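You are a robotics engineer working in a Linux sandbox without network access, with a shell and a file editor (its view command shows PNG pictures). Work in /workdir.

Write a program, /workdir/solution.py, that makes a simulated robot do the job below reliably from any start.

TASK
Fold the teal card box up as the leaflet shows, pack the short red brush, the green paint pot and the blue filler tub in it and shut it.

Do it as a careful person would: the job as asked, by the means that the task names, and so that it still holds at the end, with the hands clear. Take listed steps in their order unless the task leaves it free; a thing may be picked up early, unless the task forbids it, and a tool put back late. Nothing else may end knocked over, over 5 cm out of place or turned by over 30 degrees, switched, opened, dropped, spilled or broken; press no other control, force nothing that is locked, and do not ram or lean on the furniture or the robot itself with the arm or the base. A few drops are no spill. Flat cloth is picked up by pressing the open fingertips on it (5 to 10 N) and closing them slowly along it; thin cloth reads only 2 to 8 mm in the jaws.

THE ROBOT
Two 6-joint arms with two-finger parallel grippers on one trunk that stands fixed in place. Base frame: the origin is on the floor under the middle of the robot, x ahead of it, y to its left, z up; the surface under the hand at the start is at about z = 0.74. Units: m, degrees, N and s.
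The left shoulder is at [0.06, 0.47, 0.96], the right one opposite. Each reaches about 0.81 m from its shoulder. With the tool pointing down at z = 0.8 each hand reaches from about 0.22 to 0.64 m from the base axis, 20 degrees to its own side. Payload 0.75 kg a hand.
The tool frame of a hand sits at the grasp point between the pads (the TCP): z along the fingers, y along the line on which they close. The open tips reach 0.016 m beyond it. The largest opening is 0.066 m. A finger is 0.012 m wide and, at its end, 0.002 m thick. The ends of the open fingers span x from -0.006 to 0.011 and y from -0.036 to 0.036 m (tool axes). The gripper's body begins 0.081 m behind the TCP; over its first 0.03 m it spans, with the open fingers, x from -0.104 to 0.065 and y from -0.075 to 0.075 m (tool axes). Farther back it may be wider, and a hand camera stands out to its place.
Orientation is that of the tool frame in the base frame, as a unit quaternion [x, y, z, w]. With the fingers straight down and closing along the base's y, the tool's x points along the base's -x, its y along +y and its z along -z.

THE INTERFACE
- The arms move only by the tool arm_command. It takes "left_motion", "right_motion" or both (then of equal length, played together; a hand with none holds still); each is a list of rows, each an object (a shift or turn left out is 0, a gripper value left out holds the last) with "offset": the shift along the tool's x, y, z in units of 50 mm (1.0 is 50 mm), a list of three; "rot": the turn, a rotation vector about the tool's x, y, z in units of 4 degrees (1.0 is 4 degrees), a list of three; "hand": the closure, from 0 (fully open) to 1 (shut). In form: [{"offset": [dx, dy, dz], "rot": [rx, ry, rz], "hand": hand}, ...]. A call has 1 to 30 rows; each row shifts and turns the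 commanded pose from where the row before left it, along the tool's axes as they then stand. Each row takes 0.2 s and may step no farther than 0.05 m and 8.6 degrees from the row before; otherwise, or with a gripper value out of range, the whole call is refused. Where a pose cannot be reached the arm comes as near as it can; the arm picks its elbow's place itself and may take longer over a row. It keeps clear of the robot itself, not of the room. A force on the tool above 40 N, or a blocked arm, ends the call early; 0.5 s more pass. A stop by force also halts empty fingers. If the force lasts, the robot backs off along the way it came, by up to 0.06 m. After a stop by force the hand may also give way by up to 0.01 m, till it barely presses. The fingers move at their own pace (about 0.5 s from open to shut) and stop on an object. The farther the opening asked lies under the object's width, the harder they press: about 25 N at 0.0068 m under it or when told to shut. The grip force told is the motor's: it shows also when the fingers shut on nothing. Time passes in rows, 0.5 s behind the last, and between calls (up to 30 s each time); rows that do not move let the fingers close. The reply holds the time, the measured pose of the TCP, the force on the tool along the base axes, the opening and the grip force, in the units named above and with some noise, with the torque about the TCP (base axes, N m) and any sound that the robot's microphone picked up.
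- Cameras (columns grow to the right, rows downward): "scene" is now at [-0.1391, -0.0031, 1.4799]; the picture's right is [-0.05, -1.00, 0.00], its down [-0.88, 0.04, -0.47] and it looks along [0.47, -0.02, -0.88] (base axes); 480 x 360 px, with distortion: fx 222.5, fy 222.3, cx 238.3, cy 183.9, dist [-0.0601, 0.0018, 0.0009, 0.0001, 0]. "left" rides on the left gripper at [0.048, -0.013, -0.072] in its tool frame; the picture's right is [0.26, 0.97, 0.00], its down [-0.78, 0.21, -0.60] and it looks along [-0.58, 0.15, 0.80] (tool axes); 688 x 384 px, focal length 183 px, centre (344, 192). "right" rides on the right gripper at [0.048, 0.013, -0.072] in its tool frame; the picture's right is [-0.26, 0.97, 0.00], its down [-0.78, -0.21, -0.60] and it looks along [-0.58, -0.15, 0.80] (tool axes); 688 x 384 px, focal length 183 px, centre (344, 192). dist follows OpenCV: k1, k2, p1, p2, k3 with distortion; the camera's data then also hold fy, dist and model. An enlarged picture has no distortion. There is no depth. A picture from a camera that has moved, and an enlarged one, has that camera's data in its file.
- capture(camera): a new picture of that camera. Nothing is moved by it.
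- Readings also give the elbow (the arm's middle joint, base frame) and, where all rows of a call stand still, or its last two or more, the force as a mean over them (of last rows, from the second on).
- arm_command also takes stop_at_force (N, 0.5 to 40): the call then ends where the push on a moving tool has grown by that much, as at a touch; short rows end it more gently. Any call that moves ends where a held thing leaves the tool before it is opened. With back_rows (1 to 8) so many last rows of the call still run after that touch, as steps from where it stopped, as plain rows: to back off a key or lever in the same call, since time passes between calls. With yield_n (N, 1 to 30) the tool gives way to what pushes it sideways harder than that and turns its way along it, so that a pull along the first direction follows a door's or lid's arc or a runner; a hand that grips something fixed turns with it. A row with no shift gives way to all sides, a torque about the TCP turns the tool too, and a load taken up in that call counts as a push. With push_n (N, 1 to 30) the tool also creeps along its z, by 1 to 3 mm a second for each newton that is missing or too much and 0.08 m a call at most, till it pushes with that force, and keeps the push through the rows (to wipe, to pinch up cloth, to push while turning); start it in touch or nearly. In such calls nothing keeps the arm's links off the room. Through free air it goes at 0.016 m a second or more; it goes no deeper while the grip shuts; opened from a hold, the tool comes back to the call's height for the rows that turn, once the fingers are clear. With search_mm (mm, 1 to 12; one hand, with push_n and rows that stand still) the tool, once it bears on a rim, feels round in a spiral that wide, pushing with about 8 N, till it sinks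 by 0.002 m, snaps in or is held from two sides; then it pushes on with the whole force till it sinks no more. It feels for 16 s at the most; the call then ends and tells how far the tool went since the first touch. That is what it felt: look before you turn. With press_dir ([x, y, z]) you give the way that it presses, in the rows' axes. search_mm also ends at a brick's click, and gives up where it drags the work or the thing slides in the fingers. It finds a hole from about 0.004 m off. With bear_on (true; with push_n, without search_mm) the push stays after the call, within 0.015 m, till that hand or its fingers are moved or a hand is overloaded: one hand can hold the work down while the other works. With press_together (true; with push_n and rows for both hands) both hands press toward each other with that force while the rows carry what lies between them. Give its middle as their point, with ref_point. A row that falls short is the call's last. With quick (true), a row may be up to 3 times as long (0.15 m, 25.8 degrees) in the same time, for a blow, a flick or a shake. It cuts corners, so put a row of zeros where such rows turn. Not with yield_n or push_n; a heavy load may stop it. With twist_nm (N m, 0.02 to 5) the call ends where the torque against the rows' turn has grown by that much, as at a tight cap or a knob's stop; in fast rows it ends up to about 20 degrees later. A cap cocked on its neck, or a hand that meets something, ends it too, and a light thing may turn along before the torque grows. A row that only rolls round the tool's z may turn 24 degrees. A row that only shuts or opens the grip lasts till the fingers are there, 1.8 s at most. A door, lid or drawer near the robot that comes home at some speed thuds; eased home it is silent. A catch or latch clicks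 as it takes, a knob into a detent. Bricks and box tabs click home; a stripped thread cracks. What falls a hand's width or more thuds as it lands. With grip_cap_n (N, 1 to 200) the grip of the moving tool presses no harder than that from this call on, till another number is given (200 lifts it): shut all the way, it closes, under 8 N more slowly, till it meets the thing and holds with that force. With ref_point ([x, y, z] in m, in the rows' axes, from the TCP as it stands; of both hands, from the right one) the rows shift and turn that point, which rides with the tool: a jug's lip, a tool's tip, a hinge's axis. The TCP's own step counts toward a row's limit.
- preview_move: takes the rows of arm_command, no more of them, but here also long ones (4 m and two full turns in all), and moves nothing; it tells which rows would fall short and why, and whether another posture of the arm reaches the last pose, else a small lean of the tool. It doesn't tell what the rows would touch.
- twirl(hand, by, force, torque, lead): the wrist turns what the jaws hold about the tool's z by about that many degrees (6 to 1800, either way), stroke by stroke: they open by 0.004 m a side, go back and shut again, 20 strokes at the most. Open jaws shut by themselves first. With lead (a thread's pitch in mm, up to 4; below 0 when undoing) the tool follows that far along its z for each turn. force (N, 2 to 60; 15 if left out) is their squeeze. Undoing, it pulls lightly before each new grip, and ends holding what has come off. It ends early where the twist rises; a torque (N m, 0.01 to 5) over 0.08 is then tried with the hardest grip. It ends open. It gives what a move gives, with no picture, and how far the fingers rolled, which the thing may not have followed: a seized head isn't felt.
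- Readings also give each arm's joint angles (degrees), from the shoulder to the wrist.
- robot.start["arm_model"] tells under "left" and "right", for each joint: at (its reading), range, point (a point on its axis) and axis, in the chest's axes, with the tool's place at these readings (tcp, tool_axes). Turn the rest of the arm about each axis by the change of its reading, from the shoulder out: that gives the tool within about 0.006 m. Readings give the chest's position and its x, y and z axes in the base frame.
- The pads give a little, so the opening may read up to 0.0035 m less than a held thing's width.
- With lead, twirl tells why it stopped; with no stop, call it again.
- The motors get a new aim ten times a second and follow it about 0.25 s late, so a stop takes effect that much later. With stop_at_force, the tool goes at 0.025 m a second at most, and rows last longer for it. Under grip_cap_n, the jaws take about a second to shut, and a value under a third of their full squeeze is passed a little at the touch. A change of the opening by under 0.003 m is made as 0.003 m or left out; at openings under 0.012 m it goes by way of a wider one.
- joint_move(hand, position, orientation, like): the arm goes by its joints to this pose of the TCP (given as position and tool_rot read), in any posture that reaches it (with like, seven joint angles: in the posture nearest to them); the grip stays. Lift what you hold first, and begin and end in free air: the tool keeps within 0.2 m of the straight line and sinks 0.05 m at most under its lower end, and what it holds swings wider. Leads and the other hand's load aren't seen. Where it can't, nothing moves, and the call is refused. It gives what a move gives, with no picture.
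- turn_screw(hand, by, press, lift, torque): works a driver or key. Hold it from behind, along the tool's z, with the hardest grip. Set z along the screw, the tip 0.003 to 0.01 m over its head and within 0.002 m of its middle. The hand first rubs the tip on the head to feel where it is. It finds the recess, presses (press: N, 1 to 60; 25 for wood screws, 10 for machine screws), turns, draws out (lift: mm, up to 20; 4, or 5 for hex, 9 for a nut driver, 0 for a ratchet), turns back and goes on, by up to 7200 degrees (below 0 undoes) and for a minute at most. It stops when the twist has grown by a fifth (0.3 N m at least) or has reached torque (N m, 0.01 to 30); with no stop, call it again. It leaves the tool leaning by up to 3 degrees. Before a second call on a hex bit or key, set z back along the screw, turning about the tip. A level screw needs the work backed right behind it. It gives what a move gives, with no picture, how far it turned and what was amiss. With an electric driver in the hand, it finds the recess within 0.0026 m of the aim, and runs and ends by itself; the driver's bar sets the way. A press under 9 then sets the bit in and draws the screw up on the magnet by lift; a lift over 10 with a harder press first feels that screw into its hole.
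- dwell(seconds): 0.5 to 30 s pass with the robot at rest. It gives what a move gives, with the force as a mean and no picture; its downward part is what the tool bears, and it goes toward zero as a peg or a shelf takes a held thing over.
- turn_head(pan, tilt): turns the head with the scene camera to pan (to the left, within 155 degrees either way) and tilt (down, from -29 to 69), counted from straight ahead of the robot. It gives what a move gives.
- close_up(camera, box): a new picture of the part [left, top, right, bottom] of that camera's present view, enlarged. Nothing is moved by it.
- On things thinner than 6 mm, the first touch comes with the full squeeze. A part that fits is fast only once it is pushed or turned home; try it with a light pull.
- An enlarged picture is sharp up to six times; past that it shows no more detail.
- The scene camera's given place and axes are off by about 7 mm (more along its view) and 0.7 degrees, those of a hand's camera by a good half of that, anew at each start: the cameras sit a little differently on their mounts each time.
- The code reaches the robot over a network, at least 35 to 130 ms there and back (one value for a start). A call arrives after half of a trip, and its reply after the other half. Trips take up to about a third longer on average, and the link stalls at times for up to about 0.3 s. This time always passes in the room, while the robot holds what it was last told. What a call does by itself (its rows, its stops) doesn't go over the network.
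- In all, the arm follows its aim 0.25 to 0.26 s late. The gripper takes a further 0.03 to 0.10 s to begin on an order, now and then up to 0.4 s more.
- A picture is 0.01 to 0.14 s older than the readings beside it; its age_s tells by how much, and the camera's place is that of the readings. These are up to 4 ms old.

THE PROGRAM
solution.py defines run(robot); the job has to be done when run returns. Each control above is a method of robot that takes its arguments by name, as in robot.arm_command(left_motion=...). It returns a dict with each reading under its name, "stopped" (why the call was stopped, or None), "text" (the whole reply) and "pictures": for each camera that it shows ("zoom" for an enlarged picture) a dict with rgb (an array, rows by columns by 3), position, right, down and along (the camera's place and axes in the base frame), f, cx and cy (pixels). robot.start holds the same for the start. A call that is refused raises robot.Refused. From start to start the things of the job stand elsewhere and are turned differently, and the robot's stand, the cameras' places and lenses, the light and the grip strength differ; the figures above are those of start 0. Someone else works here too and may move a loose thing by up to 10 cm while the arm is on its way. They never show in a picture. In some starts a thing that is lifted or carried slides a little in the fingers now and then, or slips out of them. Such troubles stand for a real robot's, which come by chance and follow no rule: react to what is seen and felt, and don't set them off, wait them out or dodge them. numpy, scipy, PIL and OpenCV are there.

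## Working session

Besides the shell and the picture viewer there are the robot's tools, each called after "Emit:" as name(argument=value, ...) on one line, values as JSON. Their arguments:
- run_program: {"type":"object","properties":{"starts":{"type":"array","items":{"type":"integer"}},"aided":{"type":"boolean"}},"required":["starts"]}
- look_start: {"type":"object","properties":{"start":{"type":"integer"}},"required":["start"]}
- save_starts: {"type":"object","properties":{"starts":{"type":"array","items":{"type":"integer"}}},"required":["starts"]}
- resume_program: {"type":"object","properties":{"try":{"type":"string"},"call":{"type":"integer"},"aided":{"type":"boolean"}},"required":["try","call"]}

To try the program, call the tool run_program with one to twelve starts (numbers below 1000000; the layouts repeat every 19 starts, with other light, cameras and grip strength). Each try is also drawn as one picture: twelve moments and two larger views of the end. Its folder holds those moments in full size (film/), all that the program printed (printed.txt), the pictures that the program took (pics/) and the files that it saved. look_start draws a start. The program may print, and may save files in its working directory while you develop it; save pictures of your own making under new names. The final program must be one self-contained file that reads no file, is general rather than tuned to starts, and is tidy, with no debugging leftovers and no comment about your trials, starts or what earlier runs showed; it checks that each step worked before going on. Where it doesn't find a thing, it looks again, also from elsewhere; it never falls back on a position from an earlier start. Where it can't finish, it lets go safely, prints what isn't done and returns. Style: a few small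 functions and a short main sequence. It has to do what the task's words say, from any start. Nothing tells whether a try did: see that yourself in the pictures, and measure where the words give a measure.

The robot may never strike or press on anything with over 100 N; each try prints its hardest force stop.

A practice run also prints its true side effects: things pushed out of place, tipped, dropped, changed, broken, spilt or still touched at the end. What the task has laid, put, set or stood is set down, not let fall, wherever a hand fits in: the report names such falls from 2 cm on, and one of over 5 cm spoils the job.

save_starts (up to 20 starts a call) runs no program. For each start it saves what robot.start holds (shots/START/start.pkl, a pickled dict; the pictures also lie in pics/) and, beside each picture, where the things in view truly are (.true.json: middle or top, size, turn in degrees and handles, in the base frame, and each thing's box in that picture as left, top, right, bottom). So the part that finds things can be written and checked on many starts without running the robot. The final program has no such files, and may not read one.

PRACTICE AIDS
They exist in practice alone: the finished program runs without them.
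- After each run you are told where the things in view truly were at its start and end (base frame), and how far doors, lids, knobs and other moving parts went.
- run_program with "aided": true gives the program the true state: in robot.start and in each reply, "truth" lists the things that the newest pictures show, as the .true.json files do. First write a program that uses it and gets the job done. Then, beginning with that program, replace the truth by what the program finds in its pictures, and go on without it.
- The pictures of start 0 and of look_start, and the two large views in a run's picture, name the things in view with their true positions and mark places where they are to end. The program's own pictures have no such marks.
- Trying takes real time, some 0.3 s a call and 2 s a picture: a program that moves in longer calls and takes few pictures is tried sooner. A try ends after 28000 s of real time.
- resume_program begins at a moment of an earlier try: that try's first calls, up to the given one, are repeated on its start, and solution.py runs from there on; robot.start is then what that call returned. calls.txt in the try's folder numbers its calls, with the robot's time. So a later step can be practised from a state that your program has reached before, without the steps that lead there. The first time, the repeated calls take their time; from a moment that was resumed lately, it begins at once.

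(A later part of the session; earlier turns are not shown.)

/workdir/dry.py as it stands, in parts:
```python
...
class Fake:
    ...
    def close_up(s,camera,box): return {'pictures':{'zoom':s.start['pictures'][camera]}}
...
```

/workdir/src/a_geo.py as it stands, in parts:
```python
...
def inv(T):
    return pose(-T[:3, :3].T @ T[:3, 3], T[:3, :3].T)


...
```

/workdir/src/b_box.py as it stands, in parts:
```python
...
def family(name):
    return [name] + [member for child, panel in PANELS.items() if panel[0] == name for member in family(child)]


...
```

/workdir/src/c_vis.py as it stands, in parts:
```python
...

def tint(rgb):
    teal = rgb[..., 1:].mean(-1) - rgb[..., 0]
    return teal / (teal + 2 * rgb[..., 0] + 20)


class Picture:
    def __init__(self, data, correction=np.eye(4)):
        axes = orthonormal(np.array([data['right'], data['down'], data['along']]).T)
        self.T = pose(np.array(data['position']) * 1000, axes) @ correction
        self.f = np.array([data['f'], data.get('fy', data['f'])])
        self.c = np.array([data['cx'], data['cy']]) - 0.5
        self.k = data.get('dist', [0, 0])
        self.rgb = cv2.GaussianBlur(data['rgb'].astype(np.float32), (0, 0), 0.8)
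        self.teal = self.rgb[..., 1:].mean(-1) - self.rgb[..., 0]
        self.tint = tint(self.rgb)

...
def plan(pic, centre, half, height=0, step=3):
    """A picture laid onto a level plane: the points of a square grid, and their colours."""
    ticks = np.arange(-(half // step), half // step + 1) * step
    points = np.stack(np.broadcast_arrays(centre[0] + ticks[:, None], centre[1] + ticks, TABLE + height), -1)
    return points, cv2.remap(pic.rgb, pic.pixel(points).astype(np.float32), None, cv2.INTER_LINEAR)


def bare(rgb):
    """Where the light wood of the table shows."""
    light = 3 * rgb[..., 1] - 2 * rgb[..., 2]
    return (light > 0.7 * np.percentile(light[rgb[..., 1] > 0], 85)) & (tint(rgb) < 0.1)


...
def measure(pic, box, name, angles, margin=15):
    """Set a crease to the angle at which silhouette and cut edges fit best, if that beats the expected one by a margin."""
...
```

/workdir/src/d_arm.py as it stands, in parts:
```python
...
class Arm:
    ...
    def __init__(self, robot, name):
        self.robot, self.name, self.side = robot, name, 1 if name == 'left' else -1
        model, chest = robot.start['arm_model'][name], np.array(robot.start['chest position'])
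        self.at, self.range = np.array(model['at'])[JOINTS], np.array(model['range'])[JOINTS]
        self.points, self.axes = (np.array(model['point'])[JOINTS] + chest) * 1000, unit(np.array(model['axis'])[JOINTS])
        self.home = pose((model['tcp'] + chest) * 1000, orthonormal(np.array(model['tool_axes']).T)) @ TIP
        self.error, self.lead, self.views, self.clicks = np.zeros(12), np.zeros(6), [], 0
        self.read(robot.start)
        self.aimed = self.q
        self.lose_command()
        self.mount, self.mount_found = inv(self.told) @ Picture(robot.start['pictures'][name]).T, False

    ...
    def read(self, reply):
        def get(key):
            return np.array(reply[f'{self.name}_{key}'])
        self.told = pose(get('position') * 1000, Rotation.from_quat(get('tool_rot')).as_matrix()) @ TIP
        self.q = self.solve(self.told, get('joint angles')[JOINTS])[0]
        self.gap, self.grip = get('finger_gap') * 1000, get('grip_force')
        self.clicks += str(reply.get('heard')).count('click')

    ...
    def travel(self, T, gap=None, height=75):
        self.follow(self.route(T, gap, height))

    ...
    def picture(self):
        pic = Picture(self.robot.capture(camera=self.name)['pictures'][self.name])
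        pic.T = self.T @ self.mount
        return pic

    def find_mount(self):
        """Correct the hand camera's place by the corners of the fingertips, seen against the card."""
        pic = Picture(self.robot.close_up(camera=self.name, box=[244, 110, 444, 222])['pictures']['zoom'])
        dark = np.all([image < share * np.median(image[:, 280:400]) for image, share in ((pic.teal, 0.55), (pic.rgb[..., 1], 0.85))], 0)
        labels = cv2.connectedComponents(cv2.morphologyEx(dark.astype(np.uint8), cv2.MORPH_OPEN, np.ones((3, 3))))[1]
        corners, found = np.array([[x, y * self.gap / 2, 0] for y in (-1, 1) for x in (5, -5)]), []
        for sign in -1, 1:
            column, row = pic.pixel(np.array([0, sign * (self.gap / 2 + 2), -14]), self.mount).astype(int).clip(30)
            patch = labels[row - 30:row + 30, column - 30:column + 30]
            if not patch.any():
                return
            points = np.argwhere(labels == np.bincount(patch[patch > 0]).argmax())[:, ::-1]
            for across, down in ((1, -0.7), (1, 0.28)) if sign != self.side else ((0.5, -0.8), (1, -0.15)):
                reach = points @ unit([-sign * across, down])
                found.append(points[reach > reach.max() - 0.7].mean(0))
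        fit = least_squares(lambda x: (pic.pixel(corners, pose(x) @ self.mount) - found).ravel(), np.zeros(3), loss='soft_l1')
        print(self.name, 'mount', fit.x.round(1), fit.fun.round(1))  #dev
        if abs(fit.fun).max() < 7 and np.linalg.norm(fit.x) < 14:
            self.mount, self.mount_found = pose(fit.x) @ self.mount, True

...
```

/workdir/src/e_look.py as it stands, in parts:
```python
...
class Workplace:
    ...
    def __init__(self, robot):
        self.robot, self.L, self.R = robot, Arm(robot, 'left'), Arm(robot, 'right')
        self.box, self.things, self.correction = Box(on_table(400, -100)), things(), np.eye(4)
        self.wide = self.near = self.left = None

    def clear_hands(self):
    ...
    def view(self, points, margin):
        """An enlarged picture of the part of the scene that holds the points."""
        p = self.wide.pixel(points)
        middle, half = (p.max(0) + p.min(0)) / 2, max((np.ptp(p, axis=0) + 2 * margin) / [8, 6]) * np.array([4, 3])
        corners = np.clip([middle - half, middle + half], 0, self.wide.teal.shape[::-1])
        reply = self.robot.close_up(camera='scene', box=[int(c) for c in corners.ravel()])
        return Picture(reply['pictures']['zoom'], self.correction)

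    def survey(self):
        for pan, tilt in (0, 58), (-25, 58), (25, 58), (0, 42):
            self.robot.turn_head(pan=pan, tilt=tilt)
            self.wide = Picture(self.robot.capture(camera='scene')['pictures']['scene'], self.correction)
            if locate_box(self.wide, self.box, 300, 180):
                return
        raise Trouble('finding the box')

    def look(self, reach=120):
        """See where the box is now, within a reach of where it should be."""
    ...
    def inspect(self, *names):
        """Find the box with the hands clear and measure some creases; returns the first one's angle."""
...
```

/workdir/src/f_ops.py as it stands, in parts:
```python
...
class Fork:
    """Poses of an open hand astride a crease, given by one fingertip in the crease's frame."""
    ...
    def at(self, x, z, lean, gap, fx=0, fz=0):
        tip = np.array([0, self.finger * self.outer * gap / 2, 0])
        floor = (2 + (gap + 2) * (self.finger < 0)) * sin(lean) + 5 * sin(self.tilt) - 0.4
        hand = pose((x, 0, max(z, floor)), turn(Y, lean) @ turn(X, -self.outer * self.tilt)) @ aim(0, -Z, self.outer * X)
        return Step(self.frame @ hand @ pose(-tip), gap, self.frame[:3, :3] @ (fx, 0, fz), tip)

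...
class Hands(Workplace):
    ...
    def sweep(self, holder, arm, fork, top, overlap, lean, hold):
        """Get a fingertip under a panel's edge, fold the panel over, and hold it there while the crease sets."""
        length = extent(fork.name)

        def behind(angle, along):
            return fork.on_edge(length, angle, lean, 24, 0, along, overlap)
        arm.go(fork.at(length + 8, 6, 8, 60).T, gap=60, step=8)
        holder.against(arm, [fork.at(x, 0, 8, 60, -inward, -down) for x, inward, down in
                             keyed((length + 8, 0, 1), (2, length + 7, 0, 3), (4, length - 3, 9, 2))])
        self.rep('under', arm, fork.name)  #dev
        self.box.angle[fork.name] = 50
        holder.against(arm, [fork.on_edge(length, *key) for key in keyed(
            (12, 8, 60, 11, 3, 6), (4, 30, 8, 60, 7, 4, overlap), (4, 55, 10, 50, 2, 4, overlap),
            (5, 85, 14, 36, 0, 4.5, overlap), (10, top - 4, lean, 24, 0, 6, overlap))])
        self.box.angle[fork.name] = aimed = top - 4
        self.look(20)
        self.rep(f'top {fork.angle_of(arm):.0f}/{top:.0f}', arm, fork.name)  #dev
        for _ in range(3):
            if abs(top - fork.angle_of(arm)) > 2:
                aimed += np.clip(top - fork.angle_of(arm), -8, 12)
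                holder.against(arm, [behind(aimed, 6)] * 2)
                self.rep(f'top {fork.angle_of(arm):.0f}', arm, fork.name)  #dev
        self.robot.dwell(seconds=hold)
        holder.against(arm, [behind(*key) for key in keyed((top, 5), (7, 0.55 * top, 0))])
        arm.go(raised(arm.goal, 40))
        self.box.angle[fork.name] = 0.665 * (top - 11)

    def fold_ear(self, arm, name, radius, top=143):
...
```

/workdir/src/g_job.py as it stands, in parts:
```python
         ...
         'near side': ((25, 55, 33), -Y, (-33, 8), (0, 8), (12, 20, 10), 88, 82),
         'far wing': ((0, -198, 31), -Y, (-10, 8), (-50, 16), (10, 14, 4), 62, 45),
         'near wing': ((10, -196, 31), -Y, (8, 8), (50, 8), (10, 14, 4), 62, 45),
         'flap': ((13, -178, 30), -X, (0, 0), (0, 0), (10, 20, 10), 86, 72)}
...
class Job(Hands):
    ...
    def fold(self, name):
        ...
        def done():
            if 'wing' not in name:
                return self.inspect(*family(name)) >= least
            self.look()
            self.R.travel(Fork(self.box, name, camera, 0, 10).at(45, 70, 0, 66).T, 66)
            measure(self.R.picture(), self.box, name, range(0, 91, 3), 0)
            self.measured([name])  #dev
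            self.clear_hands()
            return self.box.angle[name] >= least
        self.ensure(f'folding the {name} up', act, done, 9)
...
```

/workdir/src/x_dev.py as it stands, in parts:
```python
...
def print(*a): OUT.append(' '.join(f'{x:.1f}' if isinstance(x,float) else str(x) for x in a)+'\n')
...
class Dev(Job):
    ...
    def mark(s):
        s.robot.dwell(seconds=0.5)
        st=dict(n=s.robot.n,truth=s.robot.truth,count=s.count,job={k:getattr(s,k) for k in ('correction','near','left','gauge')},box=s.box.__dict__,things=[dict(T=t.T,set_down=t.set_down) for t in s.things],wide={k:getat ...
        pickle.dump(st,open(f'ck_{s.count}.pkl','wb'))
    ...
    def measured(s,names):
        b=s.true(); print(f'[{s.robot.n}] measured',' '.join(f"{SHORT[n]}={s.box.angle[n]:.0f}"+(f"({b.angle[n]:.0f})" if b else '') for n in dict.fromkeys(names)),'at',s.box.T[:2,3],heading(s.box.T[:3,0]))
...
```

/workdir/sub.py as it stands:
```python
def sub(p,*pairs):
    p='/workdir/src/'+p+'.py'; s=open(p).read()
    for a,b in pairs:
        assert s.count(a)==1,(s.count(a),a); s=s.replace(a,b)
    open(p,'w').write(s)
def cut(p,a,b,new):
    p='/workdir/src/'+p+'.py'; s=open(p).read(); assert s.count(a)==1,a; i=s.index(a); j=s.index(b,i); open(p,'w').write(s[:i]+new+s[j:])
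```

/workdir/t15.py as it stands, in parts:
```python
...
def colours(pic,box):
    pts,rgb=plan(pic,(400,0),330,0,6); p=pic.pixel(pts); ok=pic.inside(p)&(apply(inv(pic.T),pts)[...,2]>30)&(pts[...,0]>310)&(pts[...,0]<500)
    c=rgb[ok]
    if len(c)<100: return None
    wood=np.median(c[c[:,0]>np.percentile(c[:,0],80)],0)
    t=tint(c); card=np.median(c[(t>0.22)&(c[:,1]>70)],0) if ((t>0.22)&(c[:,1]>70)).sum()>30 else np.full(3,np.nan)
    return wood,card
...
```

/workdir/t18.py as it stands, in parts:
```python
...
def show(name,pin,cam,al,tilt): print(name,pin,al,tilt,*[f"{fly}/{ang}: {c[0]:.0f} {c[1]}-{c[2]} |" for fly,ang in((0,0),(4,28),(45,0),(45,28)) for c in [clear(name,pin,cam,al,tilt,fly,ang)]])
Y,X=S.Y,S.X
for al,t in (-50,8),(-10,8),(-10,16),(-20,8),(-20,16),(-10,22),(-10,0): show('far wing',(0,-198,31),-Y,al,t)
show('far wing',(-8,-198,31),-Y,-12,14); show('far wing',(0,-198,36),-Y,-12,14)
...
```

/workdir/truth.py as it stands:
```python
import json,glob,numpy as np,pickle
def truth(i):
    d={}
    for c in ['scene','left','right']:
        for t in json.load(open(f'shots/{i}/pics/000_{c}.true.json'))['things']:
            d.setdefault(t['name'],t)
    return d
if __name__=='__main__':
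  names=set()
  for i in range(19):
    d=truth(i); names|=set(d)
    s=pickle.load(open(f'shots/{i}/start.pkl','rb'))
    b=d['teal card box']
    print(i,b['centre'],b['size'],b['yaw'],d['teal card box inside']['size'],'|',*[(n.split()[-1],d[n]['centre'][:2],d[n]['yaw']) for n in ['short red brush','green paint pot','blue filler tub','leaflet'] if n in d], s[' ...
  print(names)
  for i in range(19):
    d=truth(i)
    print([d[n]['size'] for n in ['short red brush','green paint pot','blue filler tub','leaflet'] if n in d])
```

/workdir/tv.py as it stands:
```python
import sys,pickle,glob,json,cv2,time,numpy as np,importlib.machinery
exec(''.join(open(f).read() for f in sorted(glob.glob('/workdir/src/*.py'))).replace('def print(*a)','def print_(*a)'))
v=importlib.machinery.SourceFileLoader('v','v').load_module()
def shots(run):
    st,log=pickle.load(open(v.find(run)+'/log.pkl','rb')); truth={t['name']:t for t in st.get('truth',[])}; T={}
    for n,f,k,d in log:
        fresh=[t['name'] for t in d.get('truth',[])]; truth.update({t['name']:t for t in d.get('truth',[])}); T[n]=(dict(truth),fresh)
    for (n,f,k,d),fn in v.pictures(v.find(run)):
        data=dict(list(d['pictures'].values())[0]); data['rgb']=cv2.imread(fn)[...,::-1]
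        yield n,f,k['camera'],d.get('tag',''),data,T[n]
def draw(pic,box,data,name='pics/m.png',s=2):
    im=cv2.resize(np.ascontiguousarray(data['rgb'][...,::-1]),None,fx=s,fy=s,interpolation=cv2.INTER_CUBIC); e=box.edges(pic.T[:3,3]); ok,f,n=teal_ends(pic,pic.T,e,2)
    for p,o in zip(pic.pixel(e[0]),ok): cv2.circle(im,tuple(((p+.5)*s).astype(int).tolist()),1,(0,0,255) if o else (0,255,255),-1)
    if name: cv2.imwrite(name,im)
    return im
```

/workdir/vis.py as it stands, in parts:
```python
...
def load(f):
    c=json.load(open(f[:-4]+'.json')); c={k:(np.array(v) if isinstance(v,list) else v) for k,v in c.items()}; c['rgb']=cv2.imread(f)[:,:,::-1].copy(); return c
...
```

```bash
cd /workdir && cat > e.py <<'E'
from sub import *
sub('g_job',("((0, -198, 31), -Y, (-10, 8)","((0, -200, 34), -Y, (-16, 12)"),("((10, -196, 31), -Y, (8, 8)","((10, -198, 33), -Y, (12, 8)"),
("""            if 'wing' not in name:
                return self.inspect(*family(name)) >= least
            self.look()
            self.R.travel(Fork(self.box, name, camera, 0, 10).at(45, 70, 0, 66).T, 66)
            measure(self.R.picture(), self.box, name, range(0, 91, 3), 0)
            self.measured([name])  #dev
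            self.clear_hands()
""","""            if self.inspect(*family(name)) < 15 or 'wing' in name:
                self.R.travel(Fork(self.box, name, camera, 0, 10).at(45, 70, 0, 66).T, 66)
                measure(self.R.picture(), self.box, name, range(0, 94, 3), 0)
                self.measured([name])  #dev
                self.clear_hands()
"""))
sub('f_ops',("""        self.box.angle[fork.name] = 0.665 * (top - 11)
""","""        self.box.angle.update({**dict.fromkeys(family(fork.name), -18), fork.name: 0.665 * (top - 11)})
"""))
E
python3 e.py && ./mk 99 && python3 - <<'E'
s=open('t18.py').read(); s=s[:s.index('for al,t in (-50')]
s+='''
show('far wing',(0,-200,34),-Y,-16,12); show('near wing',(10,-198,33),-Y,12,8)
'''
exec(s)
E
(for s in 5 3; do ./dry.py $s > /tmp/d$s.txt & done; wait; cat /tmp/d5.txt /tmp/d3.txt | cut -c1-200); python3 t15.py
```

```text
far wing (0, -200, 34) -16 12 0/0: 26 rear-link | 4/28: 14 rear-link | 45/0: 10 arm-rear | 45/28: 10 arm-rear |
near wing (10, -198, 33) 12 8 0/0: 24 rear-link | 4/28: 11 rear-link | 45/0: 12 arm-rear | 45/28: 14 arm-rear |
##### 5
== 4 folding the near side up t 230.2
  !! right go:592/sweep:996 platform=18 q [ 63.  34. 101.  -8.  35. -16.]
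  !! left sweep:997 platform=17 q [ 45.  53.  70.  39.  41. -77.]
 time 968
##### 3
== 4 folding the near side up t 207.3
  !! right go:592/sweep:996 platform=18 q [ 63.  34. 101.  -8.  35. -16.]
  !! left sweep:997 platform=17 q [ 45.  53.  70.  39.  41. -77.]
== 10 folding the near wing up t 575.3
  !! left break_in:971 platform=17 q [ 55.  63.  49.  27.  43. -51.]
  !! right go:592/sweep:996 platform=18 q [ 54.  22. 126.  -5.  21. -32.]
  !! left sweep:997 platform=18 q [ 55.  63.  49.  27.  43. -51.]
 time 925
scene 59
[[165.42   0.91   0.88  -0.06 127.9    0.49   1.03   0.26]
 [174.49   0.96   0.89  -0.04 132.19   0.51   1.05   0.27]
 [203.05   1.     0.92  -0.02 155.72   0.54   1.08   0.3 ]
 [231.3    1.04   0.97   0.01 176.05   0.56   1.13   0.32]
 [238.82   1.06   0.98   0.04 186.87   0.57   1.14   0.35]]
right 59
[[158.63   0.94   0.86  -0.07 118.93   0.51   1.02   0.25]
 [165.26   0.96   0.89  -0.05 129.69   0.52   1.03   0.27]
 [201.5    1.01   0.91  -0.02 152.59   0.54   1.07   0.29]
 [229.77   1.04   0.94   0.   175.55   0.56   1.11   0.31]
 [253.93   1.1    0.95   0.02 197.79   0.59   1.11   0.32]]
left 59
[[129.5    0.94   0.86  -0.06  95.43   0.5    0.99   0.26]
 [167.2    0.97   0.89  -0.05 121.75   0.51   1.04   0.27]
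 [198.24   1.     0.92  -0.02 148.73   0.53   1.08   0.3 ]
 [244.74   1.04   0.95   0.   184.76   0.56   1.11   0.32]
 [254.7    1.07   0.99   0.02 218.61   0.57   1.13   0.34]]
5 scene [197. 186. 167.] [1.06 0.9 ] [ 83. 146. 154.] [0.57 1.06]
6 scene [189. 179. 162.] [1.06 0.91] [ 83. 146. 155.] [0.56 1.06]
8 scene [176. 164. 159.] [1.07 0.97] [ 82. 144. 153.] [0.57 1.06]
10 right [168. 157. 139.] [1.08 0.89] [ 72. 129. 135.] [0.56 1.05]
12 scene [174. 162. 156.] [1.07 0.96] [ 82. 144. 152.] [0.57 1.05]
14 right [ 77. 131. 138.] [0.58 1.05] [ 72. 127. 133.] [0.57 1.05]
17 scene [176. 166. 156.] [1.06 0.94] [ 82. 145. 153.] [0.57 1.06]
19 left [141. 183. 194.] [0.77 1.06] [ 65. 162. 206.] [0.4  1.27]
21 scene [184. 175. 160.] [1.05 0.92] [ 82. 145. 154.] [0.57 1.06]
23 left [ 71. 171. 216.] [0.42 1.26] [ 67. 166. 212.] [0.41 1.27]
25 scene [173. 164. 160.] [1.06 0.98] [ 82. 146. 154.] [0.57 1.06]
27 left [136. 177. 190.] [0.77 1.07] [ 58. 147. 191.] [0.4 1.3]
29 scene [184. 175. 161.] [1.05 0.92] [ 82. 146. 154.] [0.57 1.06]
31 left [149. 194. 208.] [0.77 1.07] [ 62. 156. 200.] [0.4  1.29]
33 scene [149. 159. 160.] [0.94 1.01] [ 82. 146. 154.] [0.57 1.06]
35 left [142. 186. 200.] [0.77 1.08] [ 62. 152. 196.] [0.4  1.29]
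38 scene [175. 163. 156.] [1.07 0.96] [ 81. 144. 151.] [0.57 1.05]
39 right [161. 150. 133.] [1.07 0.88] [ 69. 122. 128.] [0.57 1.05]
42 scene [176. 166. 155.] [1.06 0.93] [ 82. 145. 153.] [0.57 1.06]
44 left [130. 170. 179.] [0.77 1.05] [ 60. 151. 193.] [0.4  1.27]
5 scene [207. 211. 190.] [0.98 0.9 ] [ 89. 169. 175.] [0.53 1.04]
6 scene [200. 202. 179.] [0.99 0.89] [ 84. 161. 167.] [0.52 1.04]
8 scene [200. 202. 181.] [0.99 0.89] [ 82. 159. 165.] [0.52 1.04]
10 right [182. 175. 155.] [1.04 0.88] [ 86. 159. 164.] [0.54 1.03]
12 scene [199. 201. 179.] [0.99 0.89] [ 82. 159. 165.] [0.52 1.04]
14 right [216. 208. 183.] [1.04 0.88] [ 93. 171. 177.] [0.54 1.04]
16 scene [200. 203. 182.] [0.99 0.89] [ 83. 159. 165.] [0.52 1.04]
17 right [ 93. 164. 166.] [0.57 1.01] [ 86. 159. 165.] [0.54 1.04]
20 scene [197. 199. 177.] [0.99 0.89] [ 83. 160. 167.] [0.52 1.04]
22 left [236. 237. 216.] [1.   0.91] [103. 193. 207.] [0.53 1.07]
24 scene [198. 200. 178.] [0.99 0.89] [ 83. 160. 167.] [0.52 1.04]
26 left [219. 218. 202.] [1.   0.92] [ 90. 169. 181.] [0.53 1.07]
29 scene [199. 203. 182.] [0.98 0.89] [ 84. 161. 169.] [0.52 1.05]
31 left [240. 241. 223.] [1.   0.92] [nan nan nan] [nan nan]
38 scene [199. 203. 181.] [0.98 0.89] [ 84. 162. 169.] [0.52 1.05]
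```

Emit:
save_starts(starts=[100,101,102,103,104,105,106,107,108,109,110,111,112,113,114,115,116,117,118,119])

```text
shots/100: start.pkl, pics/000_scene.true.json, pics/000_right.true.json, pics/000_left.true.json
shots/101: start.pkl, pics/000_scene.true.json, pics/000_right.true.json, pics/000_left.true.json
shots/102: start.pkl, pics/000_scene.true.json, pics/000_right.true.json, pics/000_left.true.json
shots/103: start.pkl, pics/000_scene.true.json, pics/000_right.true.json, pics/000_left.true.json
shots/104: start.pkl, pics/000_scene.true.json, pics/000_right.true.json, pics/000_left.true.json
shots/105: start.pkl, pics/000_scene.true.json, pics/000_right.true.json, pics/000_left.true.json
shots/106: start.pkl, pics/000_scene.true.json, pics/000_right.true.json, pics/000_left.true.json
shots/107: start.pkl, pics/000_scene.true.json, pics/000_right.true.json, pics/000_left.true.json
shots/108: start.pkl, pics/000_scene.true.json, pics/000_right.true.json, pics/000_left.true.json
shots/109: start.pkl, pics/000_scene.true.json, pics/000_right.true.json, pics/000_left.true.json
shots/110: start.pkl, pics/000_scene.true.json, pics/000_right.true.json, pics/000_left.true.json
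shots/111: start.pkl, pics/000_scene.true.json, pics/000_right.true.json, pics/000_left.true.json
shots/112: start.pkl, pics/000_scene.true.json, pics/000_right.true.json, pics/000_left.true.json
shots/113: start.pkl, pics/000_scene.true.json, pics/000_right.true.json, pics/000_left.true.json
shots/114: start.pkl, pics/000_scene.true.json, pics/000_right.true.json, pics/000_left.true.json
shots/115: start.pkl, pics/000_scene.true.json, pics/000_right.true.json, pics/000_left.true.json
shots/116: start.pkl, pics/000_scene.true.json, pics/000_right.true.json, pics/000_left.true.json
shots/117: start.pkl, pics/000_scene.true.json, pics/000_right.true.json, pics/000_left.true.json
shots/118: start.pkl, pics/000_scene.true.json, pics/000_right.true.json, pics/000_left.true.json
shots/119: start.pkl, pics/000_scene.true.json, pics/000_right.true.json, pics/000_left.true.json
```

```bash
cd /workdir && cat > t21.py <<'E'
exec(open('tv.py').read())
from t15 import colours
np.set_printoptions(precision=2)
for d in sorted(glob.glob('runs/06[12]*')):
    row=[]; got=set(); last={}
    for n,f,cam,tag,data,T in shots(d[5:]):
        if n>60: break
        if cam!='scene' and f=='close_up' and cam not in got: last[cam]=np.median(data['rgb'][:,280:400],(0,1))
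        if cam!='scene' and f=='capture' and cam in last and cam not in got:
            r=colours(Picture(data),None); got.add(cam); row.append(f"{cam} {last[cam]} {last[cam]/r[1]}")
    print(d[5:],*row)
E
python3 t21.py; cat t5.py; cat t3.py
```

```text
061_start64 right [ 76. 139. 149.] [0.96 0.97 0.97] left [ 79. 145. 156.] [0.99 1.02 1.02]
061_start65 right [ 86. 166. 179.] [1.01 1.05 1.05] left [ 81. 156. 168.] [0.86 0.89 0.89]
061_start67 right [ 86. 161. 174.] [0.96 0.96 0.96] left [ 86. 164. 181.] [0.99 1.01 1.01]
061_start68 right [ 85. 161. 173.] [0.98 0.99 0.98] left [ 82. 157. 168.] [1.05 1.07 1.07]
061_start69 right [ 74. 150. 165.] [1.01 1.03 1.03] left [ 76. 152. 159.] [1.03 1.05 1.01]
061_start76 right [ 86. 159. 165.] [1.06 1.07 1.08] left [ 77. 143. 153.] [1.02 1.04 1.05]
061_start79 right [ 88. 163. 168.] [1.01 1.01 1.01] left [ 95. 178. 191.] [0.92 0.92 0.92]
061_start80 right [ 78. 153. 167.] [1.05 1.09 1.09] left [ 77. 141. 148.] [1.02 1.04 1.04]
061_start81 right [ 81. 154. 164.] [1.   1.03 1.02] left [ 88. 165. 175.] [1.08 1.08 1.08]
061_start85 right [ 71. 131. 137.] [0.89 0.94 0.92] left [ 78. 142. 147.] [1.01 1.02 1.03]
062_start62 right [ 83. 164. 178.] [0.98 1.03 1.04] left [ 85. 167. 181.] [0.97 0.99 0.99]
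062_start79 right [ 88. 163. 168.] [1.02 1.03 1.02] left [ 95. 178. 192.] [0.92 0.92 0.93]
062_start81 right [ 80. 153. 163.] [0.99 1.02 1.01] left [ 88. 165. 175.] [1.08 1.08 1.08]
062_start82 right [ 88. 163. 176.] [1.03 1.03 1.03] left [ 82. 158. 174.] [0.95 0.97 0.98]
062_start89 right [ 85. 165. 180.] [1.07 1.08 1.08] left [ 92. 179. 192.] [0.96 0.97 0.98]
062_start90 right [ 70. 123. 129.] [0.97 0.96 0.96] left [ 60. 154. 196.] [0.92 0.95 0.95]
062_start91 right [ 76. 140. 147.] [0.89 0.89 0.89] left [ 82. 152. 163.] [1.02 1.03 1.04]
062_start92 right [ 93. 183. 197.] [1.03 1.06 1.06] left [ 90. 171. 185.] [1.02 1.04 1.04]
062_start93 right [ 83. 153. 158.] [0.93 0.95 0.95] left [ 73. 140. 142.] [0.94 0.97 0.97]
062_start94 right [ 96. 170. 178.] [1.07 1.09 1.08] left [ 73. 137. 147.] [0.93 0.95 0.95]
exec(open('tv.py').read())
from multiprocessing import Pool
C=pickle.load(open('cases.pkl','rb'))
T=things()
V={'pot':T[2],'tub':T[1],'brush':T[0]}
def one(c):
    tag,cam,data,truth,fresh=c; pic=Picture(data); out={}
    for k,t in V.items():
        key=ITEM[t.name]
        if key not in truth: continue
        c=np.array(truth[key]['centre'])*1000; p=pic.pixel(c+t.height/2*Z)
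        if c[2]>770: continue
        vis=key in fresh and pic.inside(p,25) and sample(pic.rgb.max(-1),p[None])[0]>100
        F=t.find(pic,(340,170),300)
        out[k]=(tag,vis,None if F is None else np.linalg.norm(F[:2,3]-c[:2]))
    return out
with Pool(8) as P: R=P.map(one,C)
for k in V:
    r=[x[k] for x in R if k in x]; miss=[t for t,v,e in r if v and e is None and not t.startswith(('057_start6:4','057_start6:5'))]; bad=[(t,round(e)) for t,v,e in r if e is not None and e>28 and not t.startswith('S')or e is not None and e>45]
    print(k,np.percentile([e for t,v,e in r if e is not None and t[0]!='S'],[50,90]),'vis',sum(v for t,v,e in r),'found',sum(e is not None for t,v,e in r),'miss',len(miss),[m.replace('start','') for m in miss[:14]],'bad',len(bad),[(a.replace('start',''),b) for a,b in bad[:12]])
exec(open('tv.py').read())
import os
from truth import truth as TRU
def cases():
    for n in range(59):
        st=pickle.load(open(f'shots/{n}/start.pkl','rb')); T=TRU(n)
        for cam in 'scene','left': yield f'S{n}{cam[0]}',cam,st['pictures'][cam],T,list(T)
    for run in sorted(glob.glob('runs/04[7-9]*')+glob.glob('runs/05[05789]*')+glob.glob('runs/06*')):
        run=run[5:]; last={}
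        if not os.path.exists(f'runs/{run}/log.pkl'): continue
        for n,f,cam,tag,data,(truth,fresh) in shots(run):
            if cam=='right' or not any(k in fresh for k in ITEM.values()): continue
            key=(tuple(np.round(np.array(data['position'])*50)),round(data['f']/60),round(data['cx']/80),[tuple(np.round(truth[k]['centre'],2)) for k in ITEM.values() if k in truth],tag)
            if key!=last.get(cam): yield f'{run}:{n}{cam[0]}',cam,data,truth,fresh
            last[cam]=key
if __name__=='__main__':
    C=[(a,b,c,{k:d[k] for k in list(ITEM.values())+['teal card box'] if k in d},e) for a,b,c,d,e in cases()]
    pickle.dump(C,open('cases.pkl','wb')); print(len(C))
```

Emit:
save_starts(starts=[120,121,122,123,124,125,126,127,128,129,130,131,132,133,134,135,136,137,138,139])

```text
shots/120: start.pkl, pics/000_scene.true.json, pics/000_right.true.json, pics/000_left.true.json
shots/121: start.pkl, pics/000_scene.true.json, pics/000_right.true.json, pics/000_left.true.json
shots/122: start.pkl, pics/000_scene.true.json, pics/000_right.true.json, pics/000_left.true.json
shots/123: start.pkl, pics/000_scene.true.json, pics/000_right.true.json, pics/000_left.true.json
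shots/124: start.pkl, pics/000_scene.true.json, pics/000_right.true.json, pics/000_left.true.json
shots/125: start.pkl, pics/000_scene.true.json, pics/000_right.true.json, pics/000_left.true.json
shots/126: start.pkl, pics/000_scene.true.json, pics/000_right.true.json, pics/000_left.true.json
shots/127: start.pkl, pics/000_scene.true.json, pics/000_right.true.json, pics/000_left.true.json
shots/128: start.pkl, pics/000_scene.true.json, pics/000_right.true.json, pics/000_left.true.json
shots/129: start.pkl, pics/000_scene.true.json, pics/000_right.true.json, pics/000_left.true.json
shots/130: start.pkl, pics/000_scene.true.json, pics/000_right.true.json, pics/000_left.true.json
shots/131: start.pkl, pics/000_scene.true.json, pics/000_right.true.json, pics/000_left.true.json
shots/132: start.pkl, pics/000_scene.true.json, pics/000_right.true.json, pics/000_left.true.json
shots/133: start.pkl, pics/000_scene.true.json, pics/000_right.true.json, pics/000_left.true.json
shots/134: start.pkl, pics/000_scene.true.json, pics/000_right.true.json, pics/000_left.true.json
shots/135: start.pkl, pics/000_scene.true.json, pics/000_right.true.json, pics/000_left.true.json
shots/136: start.pkl, pics/000_scene.true.json, pics/000_right.true.json, pics/000_left.true.json
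shots/137: start.pkl, pics/000_scene.true.json, pics/000_right.true.json, pics/000_left.true.json
shots/138: start.pkl, pics/000_scene.true.json, pics/000_right.true.json, pics/000_left.true.json
shots/139: start.pkl, pics/000_scene.true.json, pics/000_right.true.json, pics/000_left.true.json
```

```bash
cd /workdir && cat > e.py <<'E'
from sub import *
sub('c_vis',('''def tint(rgb):''','''TEAL = np.array([83, 155, 167])


def tint(rgb):'''),
('def __init__(self, data, correction=np.eye(4)):','def __init__(self, data, gains=1, correction=np.eye(4)):'),
("(0, 0), 0.8)\n","(0, 0), 0.8) * np.float32(gains)\n"),
('''def bare(rgb):''','''def white_balance(pic):
    """The gains that give the card, which is the least red of all that is large on the table, its own colour."""
    rgb = plan(pic, (400, -130), 250)[1].reshape(-1, 3)
    rgb = rgb[rgb[:, 1] > 0.45 * np.percentile(rgb[:, 1], 90)]
    return TEAL / np.median(rgb[tint(rgb) > np.percentile(tint(rgb), 95) - 0.08], 0)


def bare(rgb):'''))
sub('d_arm',("self.mount, self.mount_found = inv(self.told) @ Picture(robot.start['pictures'][name]).T, False","self.mount, self.mount_found, self.gains = inv(self.told) @ Picture(robot.start['pictures'][name]).T, False, 1"),
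("['pictures'][self.name])\n        pic.T","['pictures'][self.name], self.gains)\n        pic.T"),
('''        """Correct the hand camera's place by the corners of the fingertips, seen against the card."""
        pic = Picture(self.robot.close_up(camera=self.name, box=[244, 110, 444, 222])['pictures']['zoom'])
''','''        """Correct the hand camera's colours by the card, and its place by the corners of the fingertips seen against it."""
        data = self.robot.close_up(camera=self.name, box=[244, 110, 444, 222])['pictures']['zoom']
        self.gains = TEAL / np.median(data['rgb'][:, 280:400], (0, 1))
        pic = Picture(data, self.gains)
'''))
sub('e_look',("['pictures']['zoom'], self.correction)","['pictures']['zoom'], self.gains, self.correction)"),("['pictures']['scene'], self.correction)","['pictures']['scene'], self.gains, self.correction)"),
("        self.wide = self.near = self.left = None\n","        self.gains, self.wide, self.near, self.left = white_balance(Picture(robot.start['pictures']['scene'])), None, None, None\n"))
sub('x_dev',("'near','left','gauge')","'near','left','gauge','gains')"))
E
python3 e.py; cat > t22.py <<'E'
exec(open('tv.py').read())
from t15 import colours
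import os
np.set_printoptions(precision=2)
R={}
for s in sorted(map(int,os.listdir('shots'))):
    st=pickle.load(open(f'shots/{s}/start.pkl','rb'))
    for c,d in st['pictures'].items():
        p=Picture(d); r=colours(p,None); g=d['rgb'][...,1].astype(np.float32)
        lap=abs(cv2.Laplacian(g,cv2.CV_32F)); noise=np.median(lap); gr=np.hypot(*np.gradient(cv2.GaussianBlur(g,(0,0),.6))); sharp=np.percentile(gr,99.7)/np.percentile(g,70)
        row=[s,r[0][1],r[0][0]/r[0][1],r[0][2]/r[0][1],noise,sharp]
        if c=='scene': w=white_balance(p); row+=list(w*r[1]/TEAL)
        R.setdefault(c,[]).append(row)
for c,r in R.items():
    r=np.array(r); print(c,len(r)); print(np.nanpercentile(r[:,1:],[0,5,50,95,100],axis=0))
    z=abs(r[:,1:]-np.nanmedian(r[:,1:],0))/(np.nanpercentile(r[:,1:],84,axis=0)-np.nanpercentile(r[:,1:],16,axis=0))*2
    print(r[np.nanmax(z,1)>4])
E
python3 t22.py
```

```text
scene 99
[[165.42   0.91   0.88   2.     0.32   0.97   0.97   0.97]
 [174.65   0.96   0.89   3.     0.33   0.98   0.98   0.98]
 [203.05   1.     0.93   4.     0.39   0.99   0.99   0.99]
 [231.     1.05   0.96   6.     0.44   1.02   1.02   1.02]
 [242.91   1.1    0.98   7.     0.48   1.03   1.03   1.03]]
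[[  1.   190.66   0.98   0.94   4.     0.32   1.02   1.01   1.02]
 [  3.   203.05   1.02   0.91   3.     0.36   1.02   1.02   1.03]
 [ 22.   238.82   0.99   0.95   5.     0.41   1.03   1.02   1.03]
 [ 39.   193.87   0.99   0.93   3.     0.39   1.02   1.02   1.02]
 [ 41.   211.45   1.02   0.91   3.     0.37   1.02   1.02   1.03]
 [ 58.   222.19   1.04   0.91   4.     0.33   1.02   1.02   1.02]
 [115.   214.69   0.98   0.93   3.     0.44   1.02   1.02   1.02]
 [117.   205.63   0.98   0.95   3.     0.37   1.03   1.03   1.03]
 [136.   189.76   0.98   0.93   3.     0.34   1.03   1.03   1.03]]
right 99
[[148.51   0.44   0.86   2.     0.22]
 [165.26   0.96   0.88   2.     0.24]
 [203.18   1.01   0.91   4.     0.32]
 [231.81   1.04   0.95   6.     0.41]
 [253.93   1.1    1.16   6.     0.44]]
[[127.   219.03   0.44   1.16   3.     0.32]]
left 99
[[129.5    0.93   0.86   2.     0.24]
 [170.71   0.96   0.89   2.     0.25]
 [200.91   1.     0.92   3.     0.36]
 [239.62   1.04   0.95   6.     0.48]
 [254.7    1.07   0.99   6.     0.55]]
[]
```

```bash
cd /workdir && python3 - <<'E'
import pickle,cv2,numpy as np,glob
a=[cv2.imread('shots/127/pics/000_right.png'),cv2.imread('shots/127/pics/000_left.png')]
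fs=sorted(glob.glob('runs/062_start90/pics/*left.png')); print(fs[:3],len(fs))
a+=[cv2.imread(f) for f in fs[:2]]
cv2.imwrite('pics/m.png',cv2.resize(np.vstack([np.hstack(a[:2]),np.hstack(a[2:])]),None,fx=.6,fy=.6))
E
```

```text
['runs/062_start90/pics/000_left.png', 'runs/062_start90/pics/022_left.png', 'runs/062_start90/pics/026_left.png'] 16
```

View /workdir/pics/m.png

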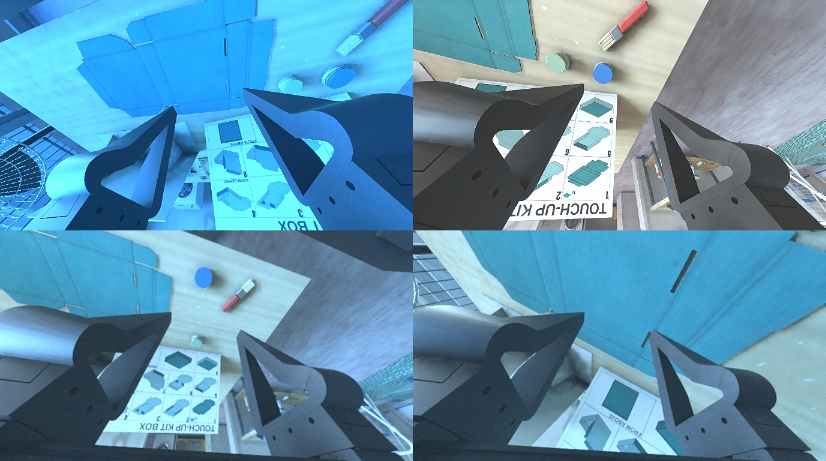

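```bash
cd /workdir && awk "/== 2 /,/== 3 /" runs/062_start81/out.txt | grep -v -e TEXT | cut -c1-150 | grep -e hauled -e pinned -e '==' -e 'come along' -e edges | head -70 | sed -E 's/ +/ /g; s/\| gap [0-9.]+//'; for d in runs/06[12]*; do echo -n "${d:5} $(grep -c hauled $d/out.txt); "; done
```

```text
== 2 laying the blank ready t 32.8
 == 2 putting the green pot aside t 32.8
 == 2 putting the red brush aside t 54.4
 == 2 putting the blue tub aside t 72.4
[61] . pinned box [ 285.2 -248.7 0.2] [ 0.2 0.3 -19.1]  err [-3.1 0.1 -2.5] F [-4. -6. 9.]
[65] . hauled box [ 290.7 -228.8 0.2] [ 0.1 -0. -18.3]  err [-4.8 -0.1 -3.7] F [-0. -2. -3.]
[73] . pinned box [ 290.7 -228.9 0.4] [ 0.1 0. -18.3]  err [-3.9 -1.2 -2.5] F [-1. -4. 2.]
[76] . hauled box [ 298.2 -203.3 0.2] [ 0.1 -0. -17.5]  err [-4.1 2. -3.8] F [-1. -5. -0.]
[82] . pinned box [ 298.2 -203.7 0.4] [ 0.1 0. -17.5]  err [-3.5 -1. -2.4] F [-3. -3. 5.]
[85] . hauled box [ 299.5 -196.9 0.3] [ 0.1 0. -17.4]  err [-4.9 1.2 -3.1] F [ 2. 1. -9.]
[91] . pinned box [ 299.5 -196.9 0.4] [ 0.1 0. -17.4]  err [-4.1 -1. -2.4] F [-1. -2. 0.]
[94] . hauled box [ 299.9 -194.7 0.2] [ 0.1 -0. -17.3]  err [-4.7 1. -3.4] F [ 1. -1. -5.]
[100] . pinned box [ 300. -195. 0.4] [ 0.1 0. -17.4]  err [-4. 0.4 -2.4] F [-1. -7. 5.]
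[103] . hauled box [ 301.9 -191. 0.2] [ 0.1 -0. -17.2]  err [-4.4 2.9 -3.2] F [ 1. -2. -5.]
laying the blank ready: the box has not come along
[112] . pinned box [ 301.7 -191.2 0.4] [ 0.1 0. -17.3]  err [-2.9 -1.3 -2.5] F [-2. -3. 4.]
[115] . hauled box [ 302.4 -188.4 0.2] [ 0.1 -0. -17.2]  err [-4.5 2.8 -2.9] F [-0. -3. -3.]
[121] . pinned box [ 302.4 -188.6 0.4] [ 0.1 0. -17.2]  err [-4.2 -0.8 -2.3] F [-0. -4. 2.]
[124] . hauled box [ 303.1 -186.5 0.2] [ 0.1 -0. -17. ]  err [-4.4 3. -3.4] F [ 2. -0. -8.]
[130] . pinned box [ 303.2 -186.4 0.4] [ 0.1 0. -17.1]  err [-2.8 0.1 -2.6] F [-2. -3. 3.]
[133] . hauled box [ 304.5 -182.4 0.2] [ 0.1 -0. -16.9]  err [-4.8 2.2 -3.5] F [ 2. 2. -10.]
[139] . pinned box [ 304.7 -182.9 0.4] [ 0.1 0. -16.8]  err [-3. 0.2 -2.5] F [-3. -3. 4.]
[142] . hauled box [ 312.2 -152.7 0. ] [ -0. -0.1 -16.7]  err [-3.8 2.9 -3.1] F [-0. -3. -3.]
[148] . pinned box [ 312.2 -152.9 0.4] [ 0.1 0. -16.7]  err [-3.6 -0.4 -2.7] F [-1. -2. 1.]
[151] . hauled box [ 313.8 -147.3 0.2] [ 0.1 -0.1 -16.3]  err [-3.6 1.9 -3.2] F [-0. -1. -6.]
laying the blank ready: the box has not come along
[160] . pinned box [ 313.7 -147.6 0.4] [ 0.1 0. -16.3]  err [-3. -1.5 -2.7] F [-2. -5. 3.]
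[163] . hauled box [ 314.4 -143.8 0.1] [ 0. -0.1 -16.1]  err [-4.8 0.9 -3. ] F [ 1. -1. -6.]
[169] . pinned box [ 314.3 -144.1 0.4] [ 0.1 0. -16.1]  err [-3.1 -1.1 -2.8] F [-1. -2. -0.]
[172] . hauled box [ 316.3 -136. 0.1] [ 0. -0.1 -16. ]  err [-2.7 2.8 -3.2] F [-0. -1. -6.]
[178] . pinned box [ 316.1 -136.4 0.4] [ 0.1 0. -15.9]  err [-1.9 0.7 -2.9] F [-1. -4. 1.]
[181] . hauled box [ 321.2 -116.8 0.2] [ 0.1 -0.1 -15.7]  err [-3.7 3.3 -3.3] F [ 2. 0. -10.]
[184] . pinned box [ 321.3 -117.1 -0.3] [ -0. -0.4 -15.8]  err [-2. -2.2 -0.2] F [-6. 7. -4.]
[186] . hauled box [314.5 -74.5 -0. ] [ 0. 0.2 -7.6]  err [-2.7 3.1 -0. ] F [-2. 2. -9.]
recentred [-11.8 -2.7] edges 227.6 301.7 [ 1.9 -2.2 0. ]
== 3 folding the far side up t 399.4
061_start64 5; 061_start65 5; 061_start67 4; 061_start68 4; 061_start69 6; 061_start76 4; 061_start79 1; 061_start80 4; 061_start81 7; 061_start85 6; 062_start62 5; 062_start79 4; 062_start81 17; 062_start82 4; 062_start89 6; 062_start90 0; 062_start91 3; 062_start92 5; 062_start93 6; 062_start94 4; 
```

```bash
cd /workdir && for d in runs/06[012]*; do echo -n "${d:9} "; awk '/^== /{printf " |%s:", $2} /\. pinned/{s=$0; sub(/.*err \[/,"",s); gsub(/[\[\]]/," ",s); split(s,a," "); printf " %s/%d", a[3], a[7]}' $d/out.txt | sed -E 's/ \|[0-9]+:( \|)/\1/g; s/ \|[0-9]+:( \|)/\1/g;s/ \|[0-9]+:( \|)/\1/g' | cut -c1-230; echo; done | grep -v '^$'
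```

```text
start60  |2: 1.8/-17 0.7/-7 1.9/-16 0.5/-5 |3: 0.7/-13 |4: 0.4/-15 1./-11 1./-17 |5: 0.9/-19 |6: 1.2/-19 |7: 0.9/-16 |9: 0.5/-12 |10: 0.3/-16 |11: 0.5/-16 |16:
start62  |2: 3.9/-56 1.3/-1 |3: 0.6/-17 2./-3 1.6/-20 |4: 1.8/-13 1.9/-21 1.6/-16 1.8/-10 1.9/-18 |5: 1.3/-16 |6: 1.5/-22 |7: 1.3/-10 |9: 1.6/-14 1.3/-19 1.5/-16
start66  |2:
start75  |2: 1.5/-15 -1.8/-4 |3: 1.9/-18 |4: 2./-9 2.8/-21 |5: 1.5/-18 |6: 1.3/-24 |7: 1.5/-16 |9: 1.9/-16 |10: 2.2/-18 |11: 2.4/-21 |16:
start77  |2: -0.5/-9 -1.2/-5 |3: 1.1/-17 1./-18 |4: 1.2/-9 1.5/-16 |5: 0.6/-14 |6: 0.7/-15 |7: 0.6/-19 |9: 1.1/-17 |10: 1.4/-16 |11: 1.4/-15 |16:
start78  |2: 1.3/-13 1.4/-15 0.1/-11 |3: 1.5/-22 |4: 1.8/-9 2.2/-20 |5: 1.5/-10 |6: 1.2/-17 |7: 1.4/-15 |9: 1.1/-29 |10: 1.2/-26 |11: 1.6/-26 |16:
start64  |2: 4.5/-18 -0.5/-9 |3: 2./-15 |4: 2.1/-10 3.1/-16 3.2/-17 0.6/-9 2.4/-14 3.1/-15 |5: 1.9/-17 |6: 1.6/-18 |7: 1.6/-12 |9: 2.1/-17 |10: 2.7/-21 |11: 2.7/-17 |16:
start65  |2: 0.6/-8 4.4/-22 |3: 2.4/-20 |4: 2.4/-10 2.2/-20 |5: 0.8/-19 |6: 0.9/-27 |7: 0.9/-21 |9: 2./-16 |10: 2.2/-17 |11: 1.9/-24 |16:
start67  |2: 1./-11 1.3/-14 |3: 0.8/-21 |4: 1.5/-12 2./-19 |5: 1.3/-18 |6: 1.2/-19 |7: 1.3/-18 |9: 0.9/-14 |10: 1.1/-22 |11: 1.2/-17 |16:
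start68  |2: 0.7/-12 -1.1/-6 |3: 1.3/-14 |4: 1.4/-9 1.4/-15 |5: 1.3/-18 |6: 1.3/-25 |7: 1.1/-20 |9: 1./-19 |10: 1.3/-23 |11: 1.2/-17 |16:
start69  |2: 0.4/-11 1.3/-15 |3: 1.6/-15 |4: 2./-15 2.9/-24 |5: 0.7/-21 |6: 0.7/-21 |7: 0.6/-16 |9: 1.5/-17 |10: 1.9/-21 |11: 2.2/-21 |16:
start76  |2: 1.1/-14 1.7/-11 |3: 1.8/-19 |4: 2.1/-9 2.5/-18 2.7/-18 |5: 1.2/-21 |6: 1.1/-24 |7: 1.3/-21 |9: 2.1/-17 |10: 2.8/-15 |11: 2.7/-20 |16:
start79  |2: 2.2/-15 1.4/-13 1.4/-11
start80  |2: 0.6/-7 1./-12 |3: 1.4/-21 |4: 1.7/-17 2.8/-26 |5: 1.5/-11 |6: 1.5/-16 |7: 1.5/-14 |9: 1.3/-24 |10: 1.9/-26 |11: 1.9/-29 |16:
start81  |2: -2.2/7 -2.1/6 -2.2/2 -0.2/-8 |3: 1.4/-10 0.9/-14 |4: 0.1/-4 1.1/-8 1.6/-18 |5: 1./-15 |6: 1.1/-18 |7: 1.2/-13 |9: 1.1/-13 1./-17 1.2/-17 |10: 1.5/-17 |11: 1.6/-17 |12:
start85  |2: 1./-11 -0.1/-10 |3: 1.2/-18 1.4/-18 1.3/-21 |4: 1.7/-12 2.2/-22 |5: 1.6/-15 |6: 1.3/-19 |7: 1.4/-14 |9: 1.1/-19 |10: 1.8/-17 |11: 1.7/-19 |16:
start62  |2: -0.2/-6 0.2/-5 |3: 1.4/-16 |4: 1.8/-11 2.4/-18 |5: 1.2/-16 |6: 1./-18 |7: 1./-13 |9: 1.3/-20 |10: 1.6/-17 |11: 1.7/-17 |16:
start79  |2: 2.1/-14 1.2/-9 |3: 1.8/-12 1.6/-15 1.6/-14 1.4/-17
start81  |2: -2.5/9 -2.5/2 -2.4/5 -2.4/0 -2.4/5 -2.5/4 -2.3/2 -2.6/3 -2.5/4 -2.7/1 -2.7/3 -2.8/0 -2.9/1 -0.2/-4 |3: 1.2/-10 1./-15 |4: 0.6/-5 1.5/-12 1.9/-16 |5: 1.1/-15 |6: 1.1/-15 |7: 1.1/-14 |9: 1.2/-13 1.5/-9 1.1/-8
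start82  |2: -0.1/-10 -1.1/-8 |3: 1.4/-17 |4: 1.6/-10 2./-17 |5: 1./-17 |6: 0.8/-27 |7: 1./-20 |9: 1.4/-13 |10: 1.9/-15 |11: 1.9/-19 |16:
start89  |2: 0.7/-7 -4.1/-7 |3: 1.7/-16 |4: 1.8/-13 1.2/-16 1.2/-13 1.3/-16 |5: 1.5/-15 |6: 1.5/-17 |7: 1.3/-15 |9: 1.8/-11 1.6/-14 1.6/-9
start90  |1:
start91  |2: -0.5/-6 0.2/-7 |3: 2.1/-20 |4: 2./-9 2.3/-19 |5: 1.7/-16 |6: 1.6/-21 |7: 1.6/-20 |9: 2.2/-21 |10: 2.6/-15 |11: 2.1/-21 |16:
start92  |2: -0.4/-6 -1.4/-9 |3: 1.4/-16 |4: 1.5/-6 2.5/-19 |5: 0.9/-17 |6: 0.8/-20 |7: 0.9/-15 |9: 1.2/-17 |10: 1.5/-20 |11: 1.7/-17 1.7/-19 |16:
start93  |2: 1.5/-10 3.1/-14 |3: 1.6/-18 |4: 1.6/-13 1.5/-22 |5: 2.2/-17 |6: 2.1/-25 |7: 2.2/-19 |9: 1.3/-16 |10: 1.3/-15 |11: 1.4/-21 |16:
start94  |2: 2.6/-15 -0.7/-9 |3: 1.8/-18 |4: 1.8/-16 2.3/-19 |5: 1.7/-17 |6: 1.6/-24 |7: 1.5/-16 |9: 1.8/-20 |10: 1.9/-18 |11: 1.9/-18 |16:
```

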